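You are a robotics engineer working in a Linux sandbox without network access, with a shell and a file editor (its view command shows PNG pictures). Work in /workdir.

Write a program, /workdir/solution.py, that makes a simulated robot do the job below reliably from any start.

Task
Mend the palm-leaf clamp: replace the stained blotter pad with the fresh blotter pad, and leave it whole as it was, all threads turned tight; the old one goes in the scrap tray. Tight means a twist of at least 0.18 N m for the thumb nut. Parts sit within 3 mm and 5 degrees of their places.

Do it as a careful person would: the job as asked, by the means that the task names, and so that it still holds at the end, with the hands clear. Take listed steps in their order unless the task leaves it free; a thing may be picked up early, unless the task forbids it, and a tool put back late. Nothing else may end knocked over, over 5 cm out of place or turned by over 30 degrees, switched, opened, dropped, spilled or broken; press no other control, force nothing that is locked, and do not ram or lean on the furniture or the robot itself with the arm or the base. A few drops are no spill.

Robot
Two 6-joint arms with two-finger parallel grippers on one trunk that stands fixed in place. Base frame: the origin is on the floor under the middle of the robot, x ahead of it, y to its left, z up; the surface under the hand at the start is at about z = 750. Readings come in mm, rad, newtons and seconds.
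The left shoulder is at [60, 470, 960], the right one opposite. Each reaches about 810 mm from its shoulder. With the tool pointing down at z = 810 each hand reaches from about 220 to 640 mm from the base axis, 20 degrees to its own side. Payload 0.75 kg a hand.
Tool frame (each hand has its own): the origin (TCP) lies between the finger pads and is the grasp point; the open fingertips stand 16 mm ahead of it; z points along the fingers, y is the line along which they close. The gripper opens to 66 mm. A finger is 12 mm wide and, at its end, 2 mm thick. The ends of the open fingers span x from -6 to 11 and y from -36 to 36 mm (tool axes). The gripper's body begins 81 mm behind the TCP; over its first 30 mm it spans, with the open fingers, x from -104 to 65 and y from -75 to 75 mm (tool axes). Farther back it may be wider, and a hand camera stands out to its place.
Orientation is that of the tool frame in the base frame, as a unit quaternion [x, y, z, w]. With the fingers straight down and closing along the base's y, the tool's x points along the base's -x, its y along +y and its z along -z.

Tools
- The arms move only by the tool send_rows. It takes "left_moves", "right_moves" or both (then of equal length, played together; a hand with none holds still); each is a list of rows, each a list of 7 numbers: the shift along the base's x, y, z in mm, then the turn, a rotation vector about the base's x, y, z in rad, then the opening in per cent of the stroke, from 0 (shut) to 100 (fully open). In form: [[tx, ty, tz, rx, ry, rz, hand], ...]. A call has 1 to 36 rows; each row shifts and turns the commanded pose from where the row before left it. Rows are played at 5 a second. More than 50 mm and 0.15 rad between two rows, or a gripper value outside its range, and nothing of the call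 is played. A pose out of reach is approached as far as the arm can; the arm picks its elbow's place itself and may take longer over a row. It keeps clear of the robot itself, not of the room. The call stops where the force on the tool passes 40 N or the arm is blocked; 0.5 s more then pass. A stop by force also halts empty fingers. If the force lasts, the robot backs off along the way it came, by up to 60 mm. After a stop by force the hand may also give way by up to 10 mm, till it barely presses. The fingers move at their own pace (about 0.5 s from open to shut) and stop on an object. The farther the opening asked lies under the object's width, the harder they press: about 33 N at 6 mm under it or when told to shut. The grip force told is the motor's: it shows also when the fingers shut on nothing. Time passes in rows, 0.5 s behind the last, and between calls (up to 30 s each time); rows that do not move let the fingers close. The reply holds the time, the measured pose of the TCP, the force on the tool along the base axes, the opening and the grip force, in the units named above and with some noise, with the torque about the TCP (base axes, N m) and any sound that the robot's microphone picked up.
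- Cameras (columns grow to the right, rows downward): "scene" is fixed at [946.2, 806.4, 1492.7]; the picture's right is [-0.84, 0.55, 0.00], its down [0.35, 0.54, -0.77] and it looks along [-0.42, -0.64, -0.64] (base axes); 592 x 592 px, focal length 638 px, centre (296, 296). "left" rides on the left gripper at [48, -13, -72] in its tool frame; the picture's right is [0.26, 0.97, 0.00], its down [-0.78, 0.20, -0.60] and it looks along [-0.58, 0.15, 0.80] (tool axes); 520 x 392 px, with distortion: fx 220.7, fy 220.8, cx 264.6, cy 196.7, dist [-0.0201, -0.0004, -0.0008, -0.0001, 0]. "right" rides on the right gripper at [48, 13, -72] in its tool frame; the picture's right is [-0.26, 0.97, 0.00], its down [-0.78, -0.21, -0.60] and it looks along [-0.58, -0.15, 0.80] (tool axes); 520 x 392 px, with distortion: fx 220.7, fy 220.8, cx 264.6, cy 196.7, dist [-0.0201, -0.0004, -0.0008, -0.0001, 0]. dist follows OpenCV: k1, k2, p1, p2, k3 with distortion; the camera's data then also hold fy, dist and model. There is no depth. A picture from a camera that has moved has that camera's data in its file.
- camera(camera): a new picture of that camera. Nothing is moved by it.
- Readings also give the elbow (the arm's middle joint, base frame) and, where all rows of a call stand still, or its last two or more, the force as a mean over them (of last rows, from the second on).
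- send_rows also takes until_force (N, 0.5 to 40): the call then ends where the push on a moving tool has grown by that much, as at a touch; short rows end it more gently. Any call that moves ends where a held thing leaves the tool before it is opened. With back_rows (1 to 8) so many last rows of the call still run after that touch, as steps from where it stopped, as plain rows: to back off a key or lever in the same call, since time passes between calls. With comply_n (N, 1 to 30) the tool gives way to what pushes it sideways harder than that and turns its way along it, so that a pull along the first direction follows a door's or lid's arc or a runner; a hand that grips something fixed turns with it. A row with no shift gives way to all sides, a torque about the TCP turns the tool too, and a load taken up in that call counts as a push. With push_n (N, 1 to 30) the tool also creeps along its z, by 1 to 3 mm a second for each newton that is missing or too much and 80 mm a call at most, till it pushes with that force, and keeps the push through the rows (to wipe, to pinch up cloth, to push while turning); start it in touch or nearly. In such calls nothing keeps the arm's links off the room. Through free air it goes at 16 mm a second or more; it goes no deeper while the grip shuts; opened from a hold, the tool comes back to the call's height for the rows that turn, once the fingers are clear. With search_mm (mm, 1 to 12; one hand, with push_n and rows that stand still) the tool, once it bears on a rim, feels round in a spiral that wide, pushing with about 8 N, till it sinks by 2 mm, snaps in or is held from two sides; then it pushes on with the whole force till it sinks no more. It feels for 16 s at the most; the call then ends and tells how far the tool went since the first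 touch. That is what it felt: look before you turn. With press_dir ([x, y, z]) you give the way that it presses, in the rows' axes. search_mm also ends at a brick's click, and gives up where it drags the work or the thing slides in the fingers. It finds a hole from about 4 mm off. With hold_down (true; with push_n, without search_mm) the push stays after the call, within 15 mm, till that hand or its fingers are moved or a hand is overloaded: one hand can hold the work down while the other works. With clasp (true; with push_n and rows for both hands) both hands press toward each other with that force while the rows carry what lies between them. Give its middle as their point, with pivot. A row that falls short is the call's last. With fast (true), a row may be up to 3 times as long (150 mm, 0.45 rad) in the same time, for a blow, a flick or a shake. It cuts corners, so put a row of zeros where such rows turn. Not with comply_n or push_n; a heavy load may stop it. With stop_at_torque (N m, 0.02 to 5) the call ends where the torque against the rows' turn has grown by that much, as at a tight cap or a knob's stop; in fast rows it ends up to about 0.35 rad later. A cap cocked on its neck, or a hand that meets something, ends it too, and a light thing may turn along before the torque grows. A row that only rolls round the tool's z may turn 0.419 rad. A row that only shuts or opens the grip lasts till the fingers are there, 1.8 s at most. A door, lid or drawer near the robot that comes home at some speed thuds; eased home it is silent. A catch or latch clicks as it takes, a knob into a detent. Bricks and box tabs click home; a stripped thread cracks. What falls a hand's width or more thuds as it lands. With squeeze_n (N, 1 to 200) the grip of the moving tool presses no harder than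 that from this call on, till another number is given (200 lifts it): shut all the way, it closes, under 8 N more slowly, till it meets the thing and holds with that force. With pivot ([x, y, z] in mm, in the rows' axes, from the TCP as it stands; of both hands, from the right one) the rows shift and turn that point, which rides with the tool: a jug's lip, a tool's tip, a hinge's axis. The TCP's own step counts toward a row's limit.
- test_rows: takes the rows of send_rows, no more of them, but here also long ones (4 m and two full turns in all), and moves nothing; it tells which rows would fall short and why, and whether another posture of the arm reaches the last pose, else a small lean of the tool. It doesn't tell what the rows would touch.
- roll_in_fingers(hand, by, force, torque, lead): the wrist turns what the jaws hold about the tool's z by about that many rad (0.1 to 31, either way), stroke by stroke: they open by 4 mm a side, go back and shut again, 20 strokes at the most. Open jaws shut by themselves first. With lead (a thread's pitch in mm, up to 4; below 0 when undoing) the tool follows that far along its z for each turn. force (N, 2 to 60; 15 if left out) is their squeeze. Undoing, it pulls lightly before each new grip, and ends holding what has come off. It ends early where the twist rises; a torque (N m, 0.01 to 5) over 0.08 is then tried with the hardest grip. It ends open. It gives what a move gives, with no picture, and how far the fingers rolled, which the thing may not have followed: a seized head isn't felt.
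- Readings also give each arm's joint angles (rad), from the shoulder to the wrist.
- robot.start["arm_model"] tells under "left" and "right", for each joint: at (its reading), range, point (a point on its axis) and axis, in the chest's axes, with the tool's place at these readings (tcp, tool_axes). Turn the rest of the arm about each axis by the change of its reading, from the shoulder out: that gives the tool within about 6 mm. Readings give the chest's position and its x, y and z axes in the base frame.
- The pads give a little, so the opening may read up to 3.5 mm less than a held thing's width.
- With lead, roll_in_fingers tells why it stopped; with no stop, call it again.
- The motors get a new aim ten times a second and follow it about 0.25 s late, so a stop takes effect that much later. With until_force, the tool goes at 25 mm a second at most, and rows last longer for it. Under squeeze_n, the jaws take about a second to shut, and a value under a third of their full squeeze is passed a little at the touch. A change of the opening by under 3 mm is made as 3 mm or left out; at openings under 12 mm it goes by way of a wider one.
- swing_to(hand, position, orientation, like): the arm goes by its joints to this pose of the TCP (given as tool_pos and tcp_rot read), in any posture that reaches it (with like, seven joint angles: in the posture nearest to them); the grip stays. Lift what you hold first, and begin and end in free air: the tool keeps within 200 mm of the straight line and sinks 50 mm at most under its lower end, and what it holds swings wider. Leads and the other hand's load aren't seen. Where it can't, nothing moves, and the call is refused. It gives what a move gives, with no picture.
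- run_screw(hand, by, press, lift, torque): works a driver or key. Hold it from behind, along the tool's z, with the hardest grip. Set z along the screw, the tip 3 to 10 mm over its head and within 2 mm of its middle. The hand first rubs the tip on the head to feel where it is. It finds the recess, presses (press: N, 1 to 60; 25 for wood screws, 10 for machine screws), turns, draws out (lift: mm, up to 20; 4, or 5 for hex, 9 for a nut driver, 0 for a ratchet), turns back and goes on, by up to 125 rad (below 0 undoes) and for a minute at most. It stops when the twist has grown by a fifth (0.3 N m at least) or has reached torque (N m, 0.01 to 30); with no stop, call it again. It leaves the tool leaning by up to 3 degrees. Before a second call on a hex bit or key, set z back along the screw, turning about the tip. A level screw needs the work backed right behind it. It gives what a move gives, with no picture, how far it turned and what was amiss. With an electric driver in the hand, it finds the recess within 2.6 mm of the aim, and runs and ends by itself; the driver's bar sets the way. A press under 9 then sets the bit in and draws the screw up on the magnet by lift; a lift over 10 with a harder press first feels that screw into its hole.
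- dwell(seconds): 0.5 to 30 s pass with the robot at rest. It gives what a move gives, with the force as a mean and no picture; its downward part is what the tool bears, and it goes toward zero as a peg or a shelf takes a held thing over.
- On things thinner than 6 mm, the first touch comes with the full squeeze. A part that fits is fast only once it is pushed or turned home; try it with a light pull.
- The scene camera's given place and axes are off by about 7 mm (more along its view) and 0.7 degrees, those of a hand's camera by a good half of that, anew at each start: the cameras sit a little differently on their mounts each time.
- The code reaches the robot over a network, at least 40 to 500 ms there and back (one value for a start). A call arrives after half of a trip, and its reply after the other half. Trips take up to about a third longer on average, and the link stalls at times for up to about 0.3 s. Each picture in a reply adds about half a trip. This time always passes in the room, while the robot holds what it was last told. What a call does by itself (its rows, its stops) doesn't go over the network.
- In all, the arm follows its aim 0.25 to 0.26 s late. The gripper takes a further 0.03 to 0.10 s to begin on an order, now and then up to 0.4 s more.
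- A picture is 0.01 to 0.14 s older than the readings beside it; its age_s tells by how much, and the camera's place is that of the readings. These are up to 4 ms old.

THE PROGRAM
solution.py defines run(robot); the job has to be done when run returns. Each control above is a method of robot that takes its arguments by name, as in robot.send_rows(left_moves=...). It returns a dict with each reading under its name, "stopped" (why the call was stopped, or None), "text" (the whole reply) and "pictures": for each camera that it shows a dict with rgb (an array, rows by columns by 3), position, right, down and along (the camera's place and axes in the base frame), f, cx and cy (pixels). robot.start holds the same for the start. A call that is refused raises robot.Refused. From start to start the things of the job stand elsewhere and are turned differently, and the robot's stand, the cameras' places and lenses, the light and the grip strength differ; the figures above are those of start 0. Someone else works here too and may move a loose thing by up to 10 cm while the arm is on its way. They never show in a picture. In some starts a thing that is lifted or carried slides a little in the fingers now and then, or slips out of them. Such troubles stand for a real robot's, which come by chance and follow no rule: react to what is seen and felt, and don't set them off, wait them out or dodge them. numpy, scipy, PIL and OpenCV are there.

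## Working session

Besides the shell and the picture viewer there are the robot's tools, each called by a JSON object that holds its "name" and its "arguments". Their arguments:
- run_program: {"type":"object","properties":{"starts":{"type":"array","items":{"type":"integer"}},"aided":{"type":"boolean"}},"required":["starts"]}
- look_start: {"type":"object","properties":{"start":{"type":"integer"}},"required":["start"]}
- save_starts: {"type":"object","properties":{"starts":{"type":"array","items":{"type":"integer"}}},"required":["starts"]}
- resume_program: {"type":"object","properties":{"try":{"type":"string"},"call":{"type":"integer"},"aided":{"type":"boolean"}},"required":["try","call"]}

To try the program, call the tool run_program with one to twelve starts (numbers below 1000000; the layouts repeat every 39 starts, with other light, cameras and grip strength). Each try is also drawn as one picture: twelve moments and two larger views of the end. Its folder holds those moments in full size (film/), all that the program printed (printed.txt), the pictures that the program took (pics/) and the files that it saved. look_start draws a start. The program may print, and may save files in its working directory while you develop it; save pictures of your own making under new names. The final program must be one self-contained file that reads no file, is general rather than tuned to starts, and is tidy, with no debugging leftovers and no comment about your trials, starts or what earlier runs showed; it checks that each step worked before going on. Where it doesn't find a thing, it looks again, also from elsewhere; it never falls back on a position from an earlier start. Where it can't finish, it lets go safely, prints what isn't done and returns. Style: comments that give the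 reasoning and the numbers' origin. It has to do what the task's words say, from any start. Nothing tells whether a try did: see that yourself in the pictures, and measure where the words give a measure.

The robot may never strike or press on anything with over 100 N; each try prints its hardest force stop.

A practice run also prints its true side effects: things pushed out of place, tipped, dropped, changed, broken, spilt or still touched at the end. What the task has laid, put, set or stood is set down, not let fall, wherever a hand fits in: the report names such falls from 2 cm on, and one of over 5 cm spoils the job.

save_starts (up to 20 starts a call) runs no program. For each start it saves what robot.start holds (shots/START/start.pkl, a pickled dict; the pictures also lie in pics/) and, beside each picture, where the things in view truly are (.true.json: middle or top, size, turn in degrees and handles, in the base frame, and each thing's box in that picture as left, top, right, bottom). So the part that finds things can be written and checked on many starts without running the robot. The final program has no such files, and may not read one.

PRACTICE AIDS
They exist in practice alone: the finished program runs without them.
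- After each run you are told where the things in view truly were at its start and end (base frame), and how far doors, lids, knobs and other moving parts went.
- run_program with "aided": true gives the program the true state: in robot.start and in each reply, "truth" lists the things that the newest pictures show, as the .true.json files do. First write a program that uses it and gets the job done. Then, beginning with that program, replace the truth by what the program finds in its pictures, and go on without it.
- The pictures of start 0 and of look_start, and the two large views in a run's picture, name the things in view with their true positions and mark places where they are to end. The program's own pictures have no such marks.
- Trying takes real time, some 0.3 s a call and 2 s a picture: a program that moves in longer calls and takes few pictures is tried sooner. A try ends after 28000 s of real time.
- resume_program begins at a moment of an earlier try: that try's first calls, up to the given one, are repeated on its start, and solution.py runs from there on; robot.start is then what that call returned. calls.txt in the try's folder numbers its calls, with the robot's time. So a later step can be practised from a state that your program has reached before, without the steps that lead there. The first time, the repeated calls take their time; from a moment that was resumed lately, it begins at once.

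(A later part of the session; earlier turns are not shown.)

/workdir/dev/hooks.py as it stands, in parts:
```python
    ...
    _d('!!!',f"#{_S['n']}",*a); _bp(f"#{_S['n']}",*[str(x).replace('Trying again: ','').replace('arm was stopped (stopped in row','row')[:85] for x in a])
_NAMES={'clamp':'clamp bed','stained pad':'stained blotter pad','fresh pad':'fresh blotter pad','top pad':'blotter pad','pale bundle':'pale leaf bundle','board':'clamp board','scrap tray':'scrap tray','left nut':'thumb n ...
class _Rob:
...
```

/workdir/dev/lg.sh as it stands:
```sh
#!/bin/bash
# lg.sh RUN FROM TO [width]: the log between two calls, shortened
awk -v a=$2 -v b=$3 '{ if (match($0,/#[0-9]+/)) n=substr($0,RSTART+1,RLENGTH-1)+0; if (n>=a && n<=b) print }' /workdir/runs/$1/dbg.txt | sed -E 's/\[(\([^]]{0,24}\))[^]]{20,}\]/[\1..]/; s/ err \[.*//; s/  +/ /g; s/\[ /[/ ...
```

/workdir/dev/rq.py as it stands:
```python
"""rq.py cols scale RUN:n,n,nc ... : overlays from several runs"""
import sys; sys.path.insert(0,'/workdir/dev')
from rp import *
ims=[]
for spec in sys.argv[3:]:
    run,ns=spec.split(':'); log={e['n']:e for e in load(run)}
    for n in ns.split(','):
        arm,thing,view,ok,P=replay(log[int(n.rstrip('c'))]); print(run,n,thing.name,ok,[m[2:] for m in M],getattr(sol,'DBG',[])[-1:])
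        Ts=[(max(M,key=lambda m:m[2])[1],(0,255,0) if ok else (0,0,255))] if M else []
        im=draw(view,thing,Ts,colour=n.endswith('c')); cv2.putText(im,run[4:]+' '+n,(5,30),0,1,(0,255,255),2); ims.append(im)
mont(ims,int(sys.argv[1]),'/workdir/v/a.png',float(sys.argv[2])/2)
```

```bash
cd /workdir && dev/lg.sh 030_start71 222 293 170 | grep -a -E 'see|down\*|stand_up' | sed -E 's/right nut/nut/; s/\] \[[^]]*\] F/] F/' | awk 'NR<=9 || NR>12' | cut -c1-125 | head -32; python dev/rq.py 4 0.8 030_start71:195,203,205,228,252,272,276,281 2>&1 >/dev/null | tail -3
```

```text
 #225 down* l [275. 175. 769.] miss [1. -2.1 4.8] F [-3.8, 4.2, 8.3] r 267
 #230 see l nut askew [(0.97, 26), (0.97, 26)] OK [277.7 185.9 754.6] 3.1 true [268.0, 191.0, 758.0] -157.0 0
 #231 see l nut askew [(0.97, 2), (0.97, 2)] OK [277.3 185.6 754. ] 3.1 true [268.0, 191.0, 758.0] -157.0 0
 #233 see l nut askew [(0.91, 0)] OK [274.2 188.2 754. ] 3.2 true [268.0, 191.0, 758.0] -157.0 0
 #236 see l nut askew [(0.96, 18), (0.95, 18)] OK [274.3 187.9 753.8] 3.2 true [268.0, 191.0, 758.0] -157.0 0
 #238 see l nut askew [(0.98, 0)] OK [274.8 188. 753.3] 3.2 true [268.0, 191.0, 758.0] -157.0 0
 #240 see l nut askew [(0.96, 18), (0.95, 18)] OK [274.2 188.2 754.2] 3.3 true [268.0, 191.0, 758.0] -157.0 0
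 #242 see l nut askew [(0.98, 0)] OK [274.6 187.7 753.5] 3.3 true [268.0, 191.0, 758.0] -157.0 0
 #250 down* l [315. 95. 771.] miss [0.9 -0.1 6.2] F [-2.8, 3.9, 12.9] r 453
 #260 see l nut askew [(0.98, 0)] OK [315.6 95.4 755. ] 5.6 true [311.0, 98.0, 758.0] -157.0 0
 #262 see l nut askew [(1.0, 0)] OK [315.6 95.3 755. ] 5.6 true [311.0, 98.0, 758.0] -157.0 0
 #269 down* l [315. 96. 770.] miss [0.9 -0.8 6.3] F [-4.9, 7.6, 6.7] r 452
 #274 see l nut askew [(0.92, 0), (0.9, 1)] OK [316.4 96.2 756.4] -84.3 true [310.0, 99.0, 758.0] 114.0 0
 #275 see l nut askew [(0.93, 18), (0.93, 17)] OK [314.3 94.9 758.2] -81.9 true [310.0, 99.0, 758.0] 114.0 0
 #277 see l nut askew [(0.95, 0)] OK [316.6 94.6 756.7] -82.0 true [310.0, 99.0, 758.0] 114.0 0
#280 t=432.2 stand_up ['nut']
 #282 see l nut askew [(1.0, 0)] OK [316. 95.2 755.5] -82.0 true [310.0, 99.0, 758.0] 114.0 0
 #284 see l nut askew [(1.0, 0)] OK [315.8 95.5 756.5] -82.0 true [310.0, 99.0, 758.0] 114.0 0
 #286 see l nut askew [(1.0, 0)] OK [315.3 95.3 757.1] -82.0 true [310.0, 99.0, 758.0] 114.0 0
 #293 down* l [315. 96. 770.] miss [1.9 -2.4 7.5] F [-0.3, 0.2, 12.6] r 452
    arm,thing,view,ok,P=replay(log[int(n.rstrip('c'))]); print(run,n,thing.name,ok,[m[2:] for m in M],getattr(sol,'DBG',[])[-1:])
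                               ~~~^^^^^^^^^^^^^^^^^^^^
KeyError: 228
```

```bash
cd /workdir && grep -a -E '^ +#(186|199|201|203|210|216|230|242|260|286) see' runs/030_start71/dbg.txt | sed -E 's/see.*err//' | cut -c1-60 | paste - - ; dev/lg.sh 030_start89 786 786 150 | head -1;  dev/lg.sh 030_start89 870 872 130 | grep see; dev/lg.sh 030_start76 638 640 130 | grep see; python dev/rq.py 3 1.0 030_start89:786,815,872 030_start76:640 030_start71:195,205 2>&1 | cut -c1-110
```

```text
  #199  [-0.21 -0.04 -0.42  0.77 -0.58  1.67] 2.9s	  #201  [-0.21 -0.1  -0.48  0.77 -0.56  1.68] 1.8s
  #203  [-0.22 -0.38 -0.39  0.75 -0.62  1.6 ] 1.8s	  #210  [-0.23 -0.42 -0.44  0.75 -0.6   1.61] 2.8s
  #216  [-0.23 -0.45 -0.43  0.74 -0.59  1.61] 0.1s	  #230  [-0.23 -0.45 -0.56  0.77 -0.5   1.66] 1.9s
  #242  [-0.18 -0.49 -0.51  0.76 -0.49  1.65] 0.1s	  #260  [-0.18 -0.52 -0.51  0.78 -0.48  1.61] 0.1s
  #286  [-0.18 -0.7  -0.56  0.8  -0.47  1.57] 0.1s	
 #786 hold right nut [(0.67, 0), (0.72, 1)..] FAIL gap 25.2 moved [0. 0. 0.] [0. 0. 0.] at [514.3 100.6 868.4] tilt [-1.2 -0.6] true [508.0, 101.0, 87
 #871 see l right nut askew [(0.12, 0)] FAIL [376. 171.2 770. ] -1.4 true [368.0, 192.0, 758.0] 23.0 0
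 #872 see l right nut askew [(0.85, 1), (0.75, 5)] FAIL [376. 171.2 770. ] -1.4 true [368.0, 192.0, 758.0] 23.0 0
 #639 see l right nut [(0.67, 0)] FAIL [304.7 236.3 750.6] -2.2 true [297.0, 241.0, 758.0] 156.0 0
 #640 see l right nut [(0.69, 0)] FAIL [304.7 236.3 750.6] -2.2 true [297.0, 241.0, 758.0] 156.0 0
030_start89 786 right nut False [(0.67, 0), (0.72, 1), (0.64, 0), (0.6, 0), (0.57, 0), (0.45, 0)] []
030_start89 815 right nut False [(0.7, 0), (0.72, 1), (0.63, 0), (0.6, 0), (0.63, 1), (0.58, 0)] []
030_start89 872 right nut False [(0.17, 0), (0.67, 7), (0.28, 17), (0.0, 4), (0.0, 14), (0.85, 1), (0.57, 5), 
030_start76 640 right nut False [(0.69, 0)] []
030_start71 195 right nut False [(0.14, 0), (0.0, 287), (0.0, 206), (0.0, 225), (0.0, 246), (0.0, 191), (0.0, 
030_start71 205 right nut False [(0.77, 14), (0.77, 5), (0.65, 4), (0.67, 13), (0.65, 10), (0.57, 13), (0.17, 
```

View /workdir/v/a.png

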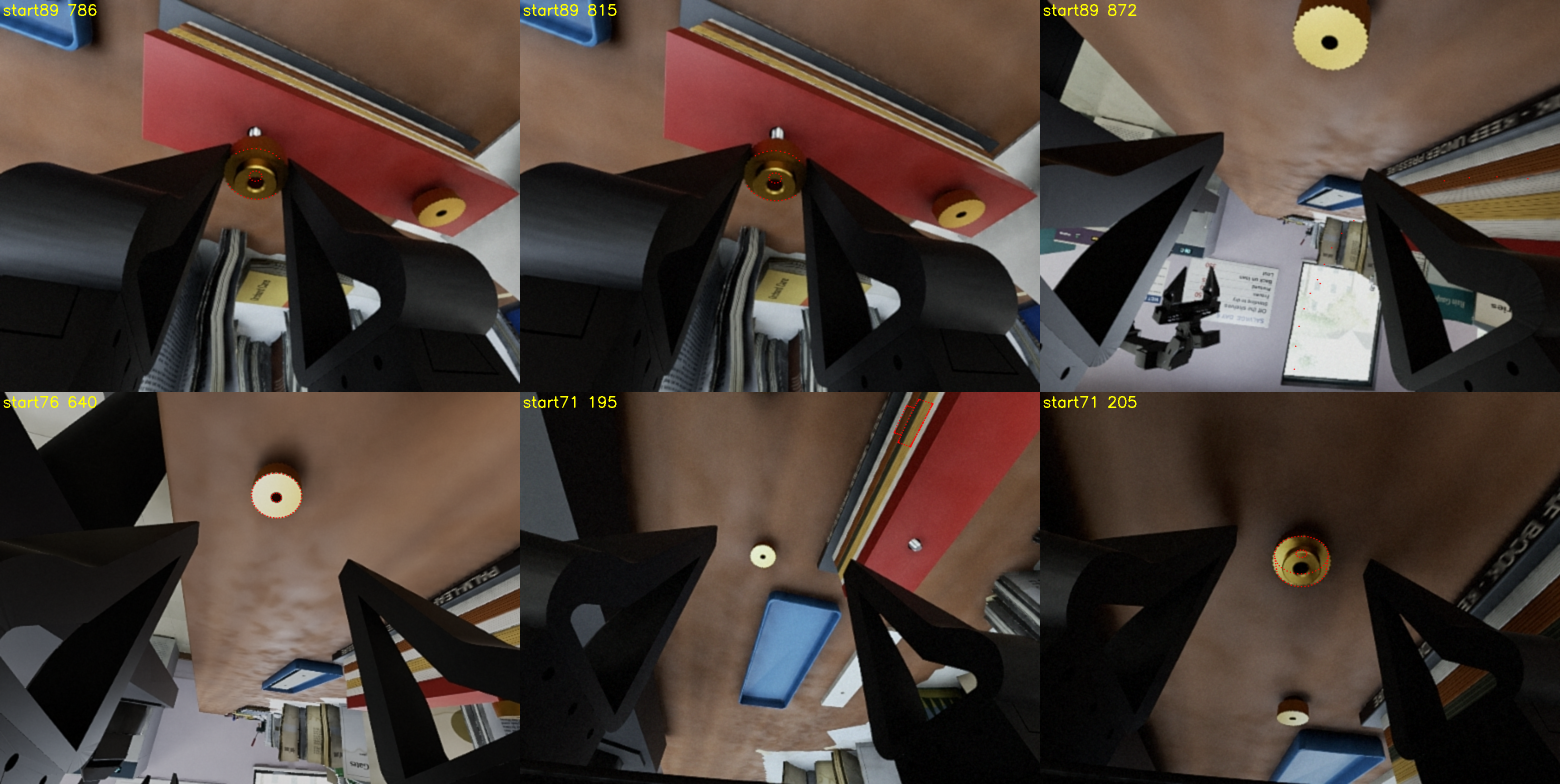

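```bash
cd /workdir; wc -l dev/p*.py; cat dev/p1_geo.py
```

```text
  127 dev/p1_geo.py
  529 dev/p2_vis.py
  424 dev/p3_arm.py
  800 dev/p4_job.py
   13 dev/pics.py
    9 dev/plot.py
   17 dev/pp.py
 1919 total
"""Mend the palm-leaf clamp: swap its stained blotter pad for the fresh one.

The two thumb nuts come off, the plates above the stained pad go onto a pile, the
stained pad goes into the scrap tray, and the clamp is built up again round the
fresh pad.  What only the other arm can reach is passed on by way of the table.

Two things make this hard.  The hand is not where the motors say, so every grip
and every fit is aimed with the hand's own camera, by fitting the known shape of
the thing to the edges in the picture.  And the joints are soft and sticky, so the
commands are led by a model of sag and friction that is learnt as the arm moves.

Lengths are in mm and angles in rad; poses are 4 x 4 matrices in the base frame.
"""
import cv2
import numpy as np
from scipy.spatial.transform import Rotation

TABLE = 750.0

# The clamp: a bed with two posts, on which plates with two holes are stacked.
LENGTH = 250.0              # of every plate
BED = (290.0, 70.0, 15.0)
POST_AT = 65.0              # posts and holes lie this far either side of the middle
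POST_TOP = 93.0             # over the table
POST_RADIUS, POST_FLAT = 3.0, 2.2     # radii of a post and of its top within the chamfer
HOLE_RADIUS = 4.2
NUT_RADIUS, NUT_HEIGHT, BORE_RADIUS = 13.8, 16.0, 2.8
COLLAR_RADIUS, COLLAR_HEIGHT = 8.7, 6.0       # the nut is a disc on a collar
PITCH = 1.0                 # of the thread
THREAD_TURNS = 5.5          # from tight to free
TRAY = (290.0, 100.0, 22.0)
TRAY_FLOOR = 4.0

# The hand and the arm.
STROKE = 66.0               # the gripper's full opening
TIP = 16.6                  # the fingertips stand this far ahead of the TCP
NUT_DEPTH = 11.0            # a nut is turned about the point this far ahead of the TCP, 5 mm under its top
WRIST = 199.7               # from the wrist's centre to the TCP
FULL_REACH = 596.0          # shoulder to wrist; at 606 the elbow is straight
EASY_REACH = 578.0          # beyond this the nearly straight arm is hard to steer
LEAST_REACH = 280.0         # at 257 the elbow folds no further
STAND = (165.0, TABLE + 108)    # the robot keeps its hands off its own stand, so far forward and so high
UP = np.array([0.0, 0.0, 1.0])


class Mishap(Exception):
    """A step went wrong in a way that is worth another go."""


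class Failure(Exception):
    """The job can't be finished."""


# ---------------------------------------------------------------- geometry

def rot(vector):
    return cv2.Rodrigues(np.array(vector, float))[0]


def rotvec(R):
    return Rotation.from_matrix(R).as_rotvec()


def pose(R=np.eye(3), p=(0, 0, 0)):
    T = np.eye(4)
    T[:3, :3], T[:3, 3] = R, p
    return T


def inverse(T):
    return pose(T[:3, :3].T, -T[:3, :3].T @ T[:3, 3])


def apply(T, points):
    return np.asarray(points, float) @ T[:3, :3].T + T[:3, 3]


def twist(x):
    return pose(rot(x[3:]), x[:3])


def untwist(T):
    return np.r_[T[:3, 3], rotvec(T[:3, :3])]


def flat(x, y, z, yaw):
    return pose(rot(yaw * UP), (x, y, z))


def yaw_of(T):
    return np.arctan2(T[1, 0], T[0, 0])


def raised(T, height):
    return pose(p=height * UP) @ T


def turned(T, point, angle):
    """The pose turned about the vertical through the point."""
    R = rot(angle * UP)
    return pose(R, point - R @ point) @ T


def upright(T):
    return T[2, 2] < -0.9999


def between(A, B, share):
    turn = rotvec(B[:3, :3] @ A[:3, :3].T)
    return pose(rot(share * turn) @ A[:3, :3], A[:3, 3] + share * (B[:3, 3] - A[:3, 3]))


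def apart(A, B):
    """Distance and angle between two poses."""
    return np.linalg.norm(A[:3, 3] - B[:3, 3]), np.linalg.norm(rotvec(A[:3, :3].T @ B[:3, :3]))


def hand_pose(point, heading, lean=0.0, ahead=0.0):
    """The hand pointing down, its camera looking toward heading and its fingers leaning that
    way.  They close level, across the heading; point lies on their axis, ahead of the TCP."""
    R = rot(heading * UP) @ np.diag([-1.0, 1.0, -1.0]) @ rot([0, -lean, 0])
    return pose(R, point - ahead * R[:, 2])


def ramp(x, zero, one):
    return np.clip((x - zero) / (one - zero), 0, 1)
```

```bash
cd /workdir; cat dev/p2_vis.py
```

```text
# ---------------------------------------------------------------- shapes

class Shape:
    """Points along a thing's edges with their directions, and the boxes that can hide them.
    The origin is the middle of the underside, and x runs along the thing."""

    def __init__(self, tolerance=1.0):
        self.lines, self.boxes, self.drums = [], [], []
        self.tolerance = tolerance      # pixels by which an edge may miss and still count as met

    def line(self, a, b, weight=1.0, spacing=4.0):
        a, b = np.array(a, float), np.array(b, float)
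        length = np.linalg.norm(b - a)
        along = (b - a) / length
        steps = np.linspace(3, length - 3, max(2, int(length / spacing)))[:, None]    # corners are blurred
        self.lines.append((a + steps * along, np.tile(along, (len(steps), 1)), weight))

    def circle(self, centre, radius, count, weight=1.0, start=0.0, span=2 * np.pi):
        angle = start + (np.arange(count) + 0.5) * span / count
        cos, sin, zero = np.cos(angle), np.sin(angle), np.zeros(count)
        self.lines.append((centre + radius * np.c_[cos, sin, zero], np.c_[-sin, cos, zero], weight))

    def rectangle(self, length, width, z, weight=1.0):
        corners = np.array([(-1, -1), (1, -1), (1, 1), (-1, 1), (-1, -1)]) * (length / 2, width / 2)
        for k in range(4):
            self.line((*corners[k], z), (*corners[k + 1], z), weight, 2.5 if k % 2 else 5.0)

    def box(self, length, width, low, high, x=0.0):
        self.boxes.append((np.array([x - length / 2, -width / 2, low]), np.array([x + length / 2, width / 2, high])))

    def drum(self, radius, low, high, eye):
        """A cylinder round the z axis: its rims, and its two sides as the eye sees them."""
        for z in (low, high):
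            self.circle((0, 0, z), radius, int(3.5 * radius))
        distance = np.hypot(*eye[:2])
        for angle in np.array([-1, 1]) * np.arccos(radius / distance) if distance > radius else []:
            side = rot(angle * UP) @ (eye * (1, 1, 0)) * radius / distance
            self.line(side + (low - 2) * UP, side + (high + 2) * UP, spacing=2.5)
        self.drums.append((radius, low, high))

    def seen_from(self, eye):
        """Points, directions, weights and line numbers of what the boxes and drums don't hide."""
        points, along = (np.vstack([line[k] for line in self.lines]) for k in (0, 1))
        number = np.concatenate([[k] * len(line[0]) for k, line in enumerate(self.lines)])
        weight = np.array([line[2] for line in self.lines])[number]
        ray = eye - points
        ray[np.abs(ray) < 1e-9] = 1e-9
        seen = np.ones(len(points), bool)
        for low, high in self.boxes:
            a, b = (low + 0.05 - points) / ray, (high - 0.05 - points) / ray
            enter, leave = np.minimum(a, b).max(1), np.maximum(a, b).min(1)
            seen &= (leave <= np.maximum(enter, 0)) | (enter >= 1)
        for radius, low, high in self.drums:
            enter, leave = np.sort((np.array([[low + 0.05], [high - 0.05]]) - points[:, 2]) / ray[:, 2], 0)
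            nearest = np.clip(-(points * ray)[:, :2].sum(1) / (ray ** 2)[:, :2].sum(1), np.maximum(enter, 0), leave)
            seen &= (leave <= 0) | (np.hypot(*(points + nearest[:, None] * ray)[:, :2].T) > radius - 0.1)
        return points[seen], along[seen], weight[seen], number[seen]


class Thing:
    """A box-shaped thing that is told from the others by its colour."""

    def __init__(self, name, colour, length, width, height):
        self.name, self.colour = name, colour
        self.length, self.width, self.height = length, width, height
        self.pose = None        # where it was last seen
        self.rest = TABLE       # the height of what it lies on
        self.askew = False      # it has fallen, and may lie at any height and tilt
        self.twin = None        # another thing that looks the same

    def face(self):
        """Colour, length, width, foot and top of the part that it is found by."""
        return self.colour, self.length, self.width, 0.0, self.height

    def outline(self, eye):
        """The border of that part's colour, anticlockwise: a side that faces the eye ends at its foot."""
        _, length, width, foot, top = self.face()
        shape = Shape(2.0)
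        corners = np.array([(-1, -1), (1, -1), (1, 1), (-1, 1), (-1, -1)]) * (length / 2, width / 2)
        for a, b in zip(corners, corners[1:]):
            middle = (a + b) / 2
            z = foot if (eye[:2] - middle) @ middle > 0 else top
            shape.line((*a, z), (*b, z), spacing=3.0 if a[0] == b[0] else 6.0)
        return shape

    def shape(self, eye):
        shape = Shape()
        shape.rectangle(self.length, self.width, self.height)
        shape.rectangle(self.length, self.width, 0.0, 0.3)     # the foot is soft with shadow
        shape.box(self.length, self.width, 0.0, self.height)
        return shape

    def narrowest(self):
        """The least width by which the fingers may get it."""
        return self.width

    def corners(self):
        return np.array([(x * self.length / 2, y * self.width / 2, z * self.height)
                         for x in (-1, 1) for y in (-1, 1) for z in (0, 1)])

    def hull(self):
        """Points all along its long edges, which the lens bends."""
        return np.linspace(*self.corners().reshape(2, 4, 3), 30).reshape(-1, 3)

    def foot(self, P):
        """The height of its lowest point, if it is at P."""
        return apply(P, self.hull())[:, 2].min()

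    def middle(self):
        return apply(self.pose, (0, 0, self.height / 2))

    def meets(self, points, margin=2.0, boxes=None):
        """For each point, whether it comes within the margin of the thing."""
        local = apply(inverse(self.pose), points)
        return np.any([np.all((local > low - margin) & (local < high + margin), 1)
                       for low, high in boxes or self.shape(UP).boxes], 0)

    def could_be_seen(self, T, eye, others):
        """Whether, at T, it would rest on something and the others wouldn't hide it from the eye."""
        points, sight = apply(T, self.hull()), np.linspace(apply(T, self.height / 2 * UP), eye, 200)
        rests = abs(points[:, 2].min() - TABLE) < 7 or any(
            Thing.meets(other, points, 7, [other.corners()[[0, -1]]]).any() for other in others)
        return rests and not any(other.meets(sight, 0).any() for other in others)


class Tray(Thing):
    def meets(self, points, margin=2.0):
        over_floor = np.all(np.abs(apply(inverse(self.pose), points)[:, :2]) < np.divide(TRAY[:2], 2) - 4 - margin, 1)
        return super().meets(points, margin) & ~over_floor


class Plate(Thing):
    def __init__(self, name, colour, width, height):
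        super().__init__(name, colour, LENGTH, width, height)

    def shape(self, eye):
        shape = super().shape(eye)
        for x in (-POST_AT, POST_AT):
            shape.circle((x, 0, self.height), HOLE_RADIUS, 12)
        return shape

    def attitudes(self):
        """It may lean on something with either long edge."""
        return [pose(rot([roll, 0, 0])) for roll in (0.0, 0.6, -0.6, 1.2, -1.2)]


class Nut(Thing):
    def __init__(self, name, post):
        super().__init__(name, "gold", 2 * NUT_RADIUS, 2 * NUT_RADIUS, NUT_HEIGHT)
        self.post = post        # where its post stands along the clamp
        self.turns = 0.0        # how far it is undone

    def face(self):
        """Upright, its top is an even gold.  The rest mirrors, but is always poor in blue."""
        return ("brass", 24.0, 24.0, 0.0, 10.0) if self.askew else super().face()

    def outline(self, eye):
        shape = Shape(1.7)                                      # the rim is knurled
        if self.askew:      # the convex hull of its edges, as the eye sees them
            points = self.shape(eye).seen_from(eye)[0]
            rays = (points - eye) @ Rotation.align_vectors([eye - 10 * UP], [UP])[0].as_matrix()
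            hull = points[cv2.convexHull((rays[:, :2] / rays[:, 2:]).astype("f4") * 1e3, returnPoints=False)[:, 0]]
            along = np.roll(hull, -1, 0) - hull
            shape.lines.append((hull + along / 2, along / np.linalg.norm(along, axis=1)[:, None], 1.0))
        else:
            shape.circle((0, 0, NUT_HEIGHT), NUT_RADIUS, 48)
        return shape

    def shape(self, eye):
        shape = Shape(0.6 + 110 / np.linalg.norm(eye) if self.askew else 1.7)
        shape.circle((0, 0, NUT_HEIGHT), BORE_RADIUS, 12)
        if self.askew:
            shape.circle((0, 0, 0), BORE_RADIUS + 0.4, 12)
            shape.drum(NUT_RADIUS, COLLAR_HEIGHT, NUT_HEIGHT, eye)
            shape.drum(COLLAR_RADIUS, 0.0, COLLAR_HEIGHT, eye)
        else:
            shape.circle((0, 0, NUT_HEIGHT), NUT_RADIUS, 48)
        return shape

    def attitudes(self):
        """It comes to rest upright, on the edges of collar and disc, on its rim or upside down."""
        tilts = [np.zeros(3), np.array([np.pi, 0, 0])]
        tilts += [tilt * np.array([np.cos(a), np.sin(a), 0]) for tilt in (0.87, np.pi / 2) for a in np.arange(10) * np.pi / 5]
        return [pose(rot(tilt), 10 * UP) @ pose(p=-10 * UP) for tilt in tilts]

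    def grasp(self, heading, lean, P=None):
        """The hand on the middle of its disc, were it at P; the fingertips stay 3 mm over what it lies on."""
        P = self.pose if P is None else P
        point = apply(P, (NUT_HEIGHT + COLLAR_HEIGHT) / 2 * UP)
        point[2] = max(point[2], self.foot(P) + 8.5) + 6 * abs(np.sin(lean))
        return hand_pose(point, heading, lean, NUT_DEPTH)

    def narrowest(self):
        return self.height if self.askew else self.width

    def meets(self, points, margin=2.0):
        return np.linalg.norm(points - self.middle(), axis=1) < NUT_RADIUS + 1 + margin

    def hull(self):
        return np.array([(radius * np.cos(a), radius * np.sin(a), z) for a in np.arange(24) * np.pi / 12
                         for radius, z in ((COLLAR_RADIUS, 0), (NUT_RADIUS, COLLAR_HEIGHT), (NUT_RADIUS, NUT_HEIGHT))])


class Clamp(Thing):
    def __init__(self, plates, nuts):
        super().__init__("clamp", None, BED[0], BED[1], POST_TOP)
        self.plates, self.nuts = plates, nuts       # what is on it now, from the bed up

    def top(self):
        return BED[2] + sum(plate.height for plate in self.plates)

    def at(self, along, across, height):
        return self.pose @ pose(p=(along, across, height))

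    def nut_height(self, nut):
        return TABLE + self.top() + PITCH * np.clip(nut.turns, 0, THREAD_TURNS)

    def place_parts(self):
        """Give what is on the clamp the poses that follow from the clamp's own."""
        z = BED[2]
        for plate in self.plates:
            plate.pose, z = self.at(0, 0, z), z + plate.height
        for nut in self.nuts:
            nut.rest = self.nut_height(nut)
            nut.pose = self.at(nut.post, 0, nut.rest - TABLE)

    def corners(self):
        return super().corners() * (1, 1, 1 + NUT_HEIGHT / POST_TOP * bool(self.nuts))

    def face(self):
        plate = self.plates[-1]
        return plate.colour, LENGTH, plate.width, self.top() - plate.height, self.top()

    def shape(self, eye):
        # The plates have play on the posts, so the top one decides; its edges are the surest to be seen.
        shape = Shape()
        shape.rectangle(BED[0], BED[1], BED[2], 0.3)
        shape.rectangle(BED[0], BED[1], 0.0, 0.15)
        shape.box(BED[0], BED[1], 0.0, BED[2])
        z = BED[2]
        for plate in self.plates:
            if z == BED[2] or plate.width > self.plates[0].width:
                shape.rectangle(LENGTH, plate.width, z, 0.6 if plate is self.plates[-1] else 0.15)
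            shape.rectangle(LENGTH, plate.width, z + plate.height, 1.0 if plate is self.plates[-1] else 0.15)
            shape.box(LENGTH, plate.width, z, z + plate.height)
            z += plate.height
        for nut in self.nuts:
            shape.box(nut.length, nut.width, z, z + NUT_HEIGHT + THREAD_TURNS * PITCH, nut.post)
        for x in self.bare_posts():
            shape.circle((x, 0, z), HOLE_RADIUS, 24)
            shape.box(1.7 * POST_RADIUS, 1.7 * POST_RADIUS, z, POST_TOP, x)
        return shape

    def bare_posts(self):
        return [x for x in (-POST_AT, POST_AT) if all(nut.post != x for nut in self.nuts)]

    def post_outline(self, x, eye):
        """Two lines across the view of the post, and the far side of its chamfer."""
        shape, across = Shape(), np.cross(UP, eye - (x, 0, 0))
        shape.circle((x, 0, POST_TOP - 0.6), POST_RADIUS, 12, start=np.arctan2(across[1], across[0]), span=np.pi)
        for side in POST_RADIUS * np.outer((-1, 1), across / np.linalg.norm(across)):
            shape.line(side + (x, 0, self.top() - 2), side + (x, 0, POST_TOP + 1), spacing=1.5)
        return shape


# ---------------------------------------------------------------- pictures

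# Colours are told by the logarithms r = ln(R / G), b = ln(B / G) and v = mean ln(RGB), of
# which r and b barely change with the light.  Each limit lies between the colour's own
# values and those of the wooden table (r = 0.21, b = -0.18, v = 4.8).
COLOURS = {
    "red": lambda r, b, v: ramp(r + b, 0.1, 0.3) * ramp(r, 0.1, 0.2),
    "white": lambda r, b, v: ramp(b - r, -0.22, -0.1) * ramp(b - r, 0.35, 0.2) * ramp(v, 4.5, 4.9),
    "blue": lambda r, b, v: ramp(b - r, 0.15, 0.35) * ramp(v, 3.4, 3.8),
    "yellow": lambda r, b, v: ramp(r + b, -0.12, -0.24) * ramp(r - b, 0.12, 0.22) * ramp(v, 3.2, 3.5),
    "glare": lambda r, b, v: ramp(v, 5.38, 5.46),       # metal that mirrors a lamp
    "gold": lambda *logs: np.maximum(COLOURS["yellow"](*logs), COLOURS["glare"](*logs)),
    "brass": lambda r, b, v: np.maximum(ramp(b, -0.35, -0.55), COLOURS["glare"](r, b, v)),
    "green": lambda r, b, v: ramp(r + b, -0.04, -0.09) * ramp(np.abs(r - b), 0.3, 0.2) * ramp(v, 3.4, 3.8),
    "wood": lambda r, b, v: ramp(r - b, 0.14, 0.24) * ramp(np.abs(r + b), 0.25, 0.15) * ramp(v, 3.7, 4.0),
}

# One finger in the tool frame, with x counted from the axis that the hand turns about and y from
# its inner face: the three edges that the hand's camera sees (tip, back and outer) and the
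# corners of all that it hides.
FINGER_EDGES = [((6.4, 0, TIP), (-0.2, 0, TIP), 8),
                ((-2.5, 0.33, 13.3), (-23.2, 5.94, -43.3), 20),
                ((8.86, 3.43, 13.8), (15.82, 18.16, -20.7), 20)]
FINGER_HULL = np.array([(8.3, 0, TIP), (-1.3, 0, TIP), (-25.6, 6.6, -50), (-41, 10, -70), (-41, 60, -70),
                        (24, 60, -40), (21, 22, -22), (17.7, 22.1, -25), (8.3, 2.2, TIP)])


class View:
    """One picture of a hand's camera.  Points are given in the camera's frame."""

    def __init__(self, picture, joints, gap):
        self.joints, self.gap = joints, gap
        self.rgb = picture["rgb"].astype("f4")
        self.focus = np.array([picture["f"], picture.get("fy", picture["f"])])
        self.centre = np.array([picture["cx"], picture["cy"]])
        self.lens = picture.get("dist", np.zeros(5))
        log = np.log(cv2.GaussianBlur(self.rgb, (0, 0), 0.8) + 10)
        self.logs = log[..., 0] - log[..., 1], log[..., 2] - log[..., 1], log.mean(2)
        self.clear = np.pad(np.ones(np.subtract(log.shape[:2], 6), "u1"), 3)

    def colour(self, name):
        return COLOURS[name](*self.logs).astype("f4")

    def project(self, points):
        x, y = np.moveaxis(points[..., :2] / np.maximum(points[..., 2:], 1e-3), -1, 0)
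        k1, k2, p1, p2, _ = self.lens
        r2 = np.minimum(x * x + y * y, 4)       # the lens model folds back far outside the picture
        gain = 1 + k1 * r2 + k2 * r2 * r2
        bent = np.stack([x * gain + 2 * p1 * x * y + p2 * (r2 + 2 * x * x),
                         y * gain + 2 * p2 * x * y + p1 * (r2 + 2 * y * y)], -1)
        return np.clip(bent * self.focus + self.centre, -3000, 3000)

    def cover(self, points):
        """Leave out the part of the picture that these points span."""
        if np.any(points[:, 2] > 2):
            hull = cv2.convexHull(self.project(points[points[:, 2] > 2]).round().astype("i4"))
            cv2.fillConvexPoly(self.clear, hull, 0)
            cv2.polylines(self.clear, [hull], True, 0, 7)

    def sample(self, image, pixels, how=cv2.INTER_LINEAR):
        if not pixels.size:
            return np.zeros(pixels.shape[:-1] + image.shape[2:])
        grid = pixels.reshape(len(pixels), -1, 2).astype("f4")
        values = cv2.remap(image, grid, None, how, borderMode=cv2.BORDER_REPLICATE)
        return values.reshape(pixels.shape[:-1] + image.shape[2:])

    def shows(self, points):
        return (points[..., 2] > 15) & (self.sample(self.clear, self.project(points), cv2.INTER_NEAREST) > 0)

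    def from_above(self, colour, camera, xs, ys, z):
        """A map of the level plane at z: +1 where it has the colour, -1 where not, 0 where unseen."""
        x, y = np.meshgrid(xs, ys)
        points = apply(inverse(camera), np.dstack([x, y, np.full_like(x, z)]))
        return (2 * self.sample(self.colour(colour), self.project(points)) - 1) * self.shows(points)

    def edges(self, image, pixels, normals, reach, falling):
        """Offset along each normal, to a fraction of a pixel, and strength of the best edge near by."""
        steps = np.arange(-reach - 1.5, reach + 1.51, 0.5)
        sideways = np.array([-1, 0, 1.0])[:, None] * (normals[:, ::-1] * (-1, 1))[:, None, None]
        grid = pixels[:, None, None] + steps[:, None, None] * normals[:, None, None] + sideways
        profile = self.sample(image, grid, cv2.INTER_CUBIC).mean(2)
        slope = (profile[:, :-4] - profile[:, 4:]) / 2
        slope = np.maximum(slope, 0) if falling else np.linalg.norm(slope, axis=2)
        before, here, after, steps = slope[:, :-2], slope[:, 1:-1], slope[:, 2:], steps[3:-3]
        peaks = here * ((here >= before) & (here >= after))
        best = np.argmax(peaks * (1 - 0.5 * (steps / reach) ** 2), 1)
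        rows = np.arange(len(best))
        a, b, c = before[rows, best], here[rows, best], after[rows, best]
        return steps[best] + 0.25 * np.clip((a - c) / np.minimum(a - 2 * b + c, -1e-6), -1, 1), peaks[rows, best]


def fit(view, shape_from, place, x, prior, image, reaches, falling=False):
    """Move the numbers x until the shape, put into the camera's frame by place(x), lies on the
    picture's edges.  The last six of x are the shape's own, and prior is the inverse covariance
    of x about zero.  With falling, only edges count where the image drops toward the outside.
    Gives x, its inverse covariance, and the shares of the shape's main lines that met an edge:
    of those that tell where it lies lengthwise, and of those that tell it crosswise."""
    for reach in reaches:
        T = place(x)
        eye = inverse(T)[:3, 3]
        shape = shape_from(eye)
        points, along, weight, number = shape.seen_from(eye)
        seen = view.shows(apply(T, points))
        if np.sum(weight[seen] >= 1) < 15:
            return x, prior, np.zeros(2)
        points, along, weight, number = points[seen], along[seen], weight[seen], number[seen]
        pixels = view.project(apply(T, points))
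        tangents = view.project(apply(T, points + 0.1 * along)) - pixels
        normals = tangents[:, ::-1] * (-1, 1) / (np.linalg.norm(tangents, axis=1)[:, None] + 1e-12)
        # Two lines under 3 pixels apart blur into each other.
        blurred = (np.abs(pixels[:, None] - pixels).sum(2) + 1e3 * (number[:, None] == number)).min(1) < 3
        main, weight = weight >= 1, weight * np.where(blurred, 0.1, 1.0)
        offset, strength = view.edges(image, pixels, normals, reach, falling)
        sharp = np.clip(strength / (0.2 if falling else 12.0), 0, 1) ** 2
        found = pixels + offset[:, None] * normals

        def misses(x):
            return ((view.project(apply(place(x), points)) - found) * normals).sum(1)

        miss = misses(x)
        J = np.array([(misses(x + 1e-5 * unit) - miss) / 1e-5 for unit in np.eye(len(x))]).T
        for scale in (0.6, 0.4, 0.3, 0.25):     # stray edges are weighed down step by step
            w = weight * sharp / (1 + (miss / (scale * reach)) ** 2) ** 2
            information = J.T @ (J * w[:, None]) + prior
            step = -np.linalg.solve(information, J.T @ (w * miss) + prior @ x)
            x, miss = x + step, miss + J @ step
    say = np.abs(J[:, -6:-4]) * (main * weight)[:, None]
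    met = (np.abs(miss) < shape.tolerance + 1.5 * blurred) & (sharp > 0.1)
    return x, information, met @ say / (say.sum(0) + 0.05)


def match(view, thing, place, x, prior, expected=None):
    """Fit first to the border of the thing's colour, which can't be mistaken from far off, then
    to all its edges, which are exact but lie close together.  A long thing's far end hardly tells
    where it lies lengthwise, and the near hole draws the fit in from 2 mm only, so several starts
    are tried, also round the expected x.  Gives x, its inverse covariance and a score up to 1."""
    name, length, width, _, top = thing.face()
    colour = cv2.GaussianBlur(view.colour(name), (0, 0), 0.7)
    x = fit(view, thing.outline, place, x, prior / 4, colour, (24, 12, 6, 4), True)[0]
    lengthwise, starts, fits = np.eye(len(x))[-6], [x], []
    if expected is not None:
        starts += [expected, x + (expected - x) * lengthwise]
    for shift in [0] if isinstance(thing, Nut) else [0, -3, 3, -6, 6, -10, 10]:
        for start in starts:
            fits.append(fit(view, thing.shape, place, start + shift * lengthwise, prior, view.rgb, (4, 3, 2, 2)))
        if max(shares.min() for *_, shares in fits) > 0.9:
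            break
    x, information, shares = max(fits, key=lambda f: f[2].mean() - f[0] @ prior @ f[0] / 400)
    # All plates have the same edges; only the colour tells which one it is.
    face = apply(place(x), [(a * length, b * width, top) for a in np.linspace(-0.35, 0.35, 15) for b in (-0.3, 0, 0.3)])
    hues = np.r_[view.sample(colour, view.project(face))[view.shows(face)], 0.5]
    return x, information, min(shares.mean(), 0.4 + hues.mean())


def contrast(view, image, T, shape, offsets):
    """For each offset, the contrast along the shape's lines; as a root, so that a faint edge
    all along outweighs a glint."""
    points, along, _, _ = shape.seen_from(inverse(T)[:3, 3])
    if view.shows(apply(T, points)).mean() < 0.7:
        return -np.linalg.norm(offsets, axis=1)
    tangents = view.project(apply(T, points + 0.1 * along)) - view.project(apply(T, points))
    normals = tangents[:, ::-1] * (-1, 1) / np.linalg.norm(tangents, axis=1)[:, None]
    pixels = view.project(apply(T, points + offsets[:, None]))
    step = np.atleast_3d(view.sample(image, pixels + normals) - view.sample(image, pixels - normals))
    return np.sqrt(np.linalg.norm(step, axis=2)).mean(1)


def on_posts(view, camera, clamp):
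    """The clamp's pose, moved so that its posts lie where the picture shows them: the plates,
    which give most of its edges, have 1.3 mm of play.  The far post only tells the turn."""
    T = inverse(camera) @ clamp.pose
    eye = inverse(T)[:3, 3]
    x, *others = sorted(clamp.bare_posts(), key=lambda x: abs(x - eye[0]))
    steps = np.linspace(-3, 3, 61)
    grid = np.array([(dx, dy, 0) for dx in steps for dy in steps])
    if np.hypot(eye[0] - x, eye[1]) < 0.3 * (eye[2] - POST_TOP):
        # End on, it shows the two rims of its chamfer; an even grey within tells them from the hole's rim.
        rims = Shape()
        rims.circle((x, 0, POST_TOP), POST_FLAT, 20)
        rims.circle((x, 0, POST_TOP - 1), POST_RADIUS + 0.2, 20)
        within = grid[np.linalg.norm(grid, axis=1) < 0.7 * POST_FLAT][::17] + (x, 0, POST_TOP)
        uneven = view.sample(view.rgb, view.project(apply(T, within + grid[:, None]))).std(1)
        score = contrast(view, view.rgb, T, rims, grid) - np.sqrt(np.linalg.norm(uneven, axis=1))
    else:       # aslant it glints, and only its want of colour gives a clean outline
        score = contrast(view, np.minimum(view.logs[0], 0.6), T, clamp.post_outline(x, eye), grid)
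    near, turn = grid[score.argmax()], 0.0
    if others and POST_TOP - clamp.top() > 10:
        line = np.outer(steps, (0, 1, 0)) + (near[0], 0, 0)
        far = line[contrast(view, view.rgb, T, clamp.post_outline(others[0], eye), line).argmax()]
        turn = (far[1] - near[1]) / (others[0] - x)
    return clamp.pose @ flat(x + near[0], near[1], 0, turn) @ pose(p=(-x, 0, 0))


def candidates(view, camera, thing, rest, around, radius, yaws):
    """Scores and poses of the three likeliest patches of the thing's colour and size within the radius."""
    colour, length, width, _, top = thing.face()
    cell = 1.0 if length < 50 else 2.0
    half = int((length / 2 + 14) / cell)
    steps = cell * np.arange(-half - int(radius / cell), half + int(radius / cell) + 1)
    seen = view.from_above(colour, camera, around[0] + steps, around[1] + steps, rest + top).astype("f4")
    x, y = np.meshgrid(*[cell * np.arange(-half, half + 1)] * 2)
    inner = steps[half:-half]
    scores = []
    for yaw in yaws:
        along, across = x * np.cos(yaw) + y * np.sin(yaw), y * np.cos(yaw) - x * np.sin(yaw)
        beyond = np.maximum(np.abs(along) - length / 2, np.abs(across) - width / 2)
        if isinstance(thing, Nut):
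            beyond = np.hypot(x, y) - width / 2
        inside, border = beyond < 0, (beyond > 2) & (beyond < 10)
        # A perfect patch scores 1.6; a wide sheet of the same colour only 0.4.
        pattern = (inside / inside.sum() - 0.6 * border / border.sum()).astype("f4")
        scores.append(cv2.matchTemplate(seen, pattern, cv2.TM_CCORR))
    score = np.max(scores, 0) - 0.05 * np.hypot(*np.meshgrid(inner, inner)) / radius
    patches = []
    for _ in range(3):
        row, column = np.unravel_index(score.argmax(), score.shape)
        if score[row, column] < 0.3:
            break
        yaw = yaws[np.argmax([layer[row, column] for layer in scores])]
        patches.append((score[row, column], flat(around[0] + inner[column], around[1] + inner[row], rest, yaw)))
        score[np.hypot(*np.meshgrid(inner - inner[column], inner - inner[row])) < 0.3 * length + 15] = 0
    return patches


def find_mount(views, nominal):
    """The camera's true pose in the tool frame, from where the fingers stand in its pictures.
    Nothing else is black in all of them."""
    view, grey = views[0], np.max([view.rgb.mean(2) for view in views], 0)
    points, normals = [], []
    for side in (-1, 1):
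        inside = view.project(apply(inverse(nominal), (2, side * (view.gap / 2 + 5), -10)))
        for a, b, count in FINGER_EDGES:
            points.append((np.linspace(a, b, count) + (0, view.gap / 2, 0)) * (1, side, 1))
            pixels = view.project(apply(inverse(nominal), points[-1]))
            across = np.gradient(pixels, axis=0)[:, ::-1] * (-1, 1)
            normals.append(across * (np.sign(((inside - pixels) * across).sum(1)) / np.linalg.norm(across, axis=1))[:, None])
    points, normals = np.vstack(points), np.vstack(normals)

    def mount(x):
        return pose(p=x[:3]) @ nominal @ pose(rot(x[3:]))

    # Of all shifts, begin with the one that has black 4 pixels inside the edges and light outside.
    shifts = np.stack(np.meshgrid(*[np.arange(-14, 15, 2.0)] * 3), -1).reshape(-1, 3)
    pixels, light = view.project(apply(inverse(nominal), points - shifts[:, None])), ramp(grey, 45, 90).astype("f4")
    score = (view.sample(light, pixels - 4 * normals) - view.sample(light, pixels + 4 * normals)).mean(1)
    x = np.r_[shifts[score.argmax()], np.zeros(3)]
    prior = np.diag(1 / np.repeat([3.5, 0.004], 3) ** 2)      # how far the mounts are said to be off
    for reach in (6, 3, 2.5):
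        pixels = view.project(apply(inverse(mount(x)), points))
        offset, strength = view.edges(grey, pixels, normals, reach, True)
        found = pixels + offset[:, None] * normals

        def misses(x):
            return ((view.project(apply(inverse(mount(x)), points)) - found) * normals).sum(1)

        for _ in range(4):
            miss = misses(x)
            J = np.array([(misses(x + 1e-5 * unit) - miss) / 1e-5 for unit in np.eye(6)]).T
            w = 8 * (strength > 5) / (1 + (6 * miss / reach) ** 2)
            x = x - np.linalg.solve(J.T @ (J * w[:, None]) + prior, J.T @ (w * miss) + prior @ x)
    if np.mean((np.abs(miss) < 1) & (strength > 5)) < 0.8:
        raise Mishap("the fingers aren't made out in the pictures")
    return mount(x)
```

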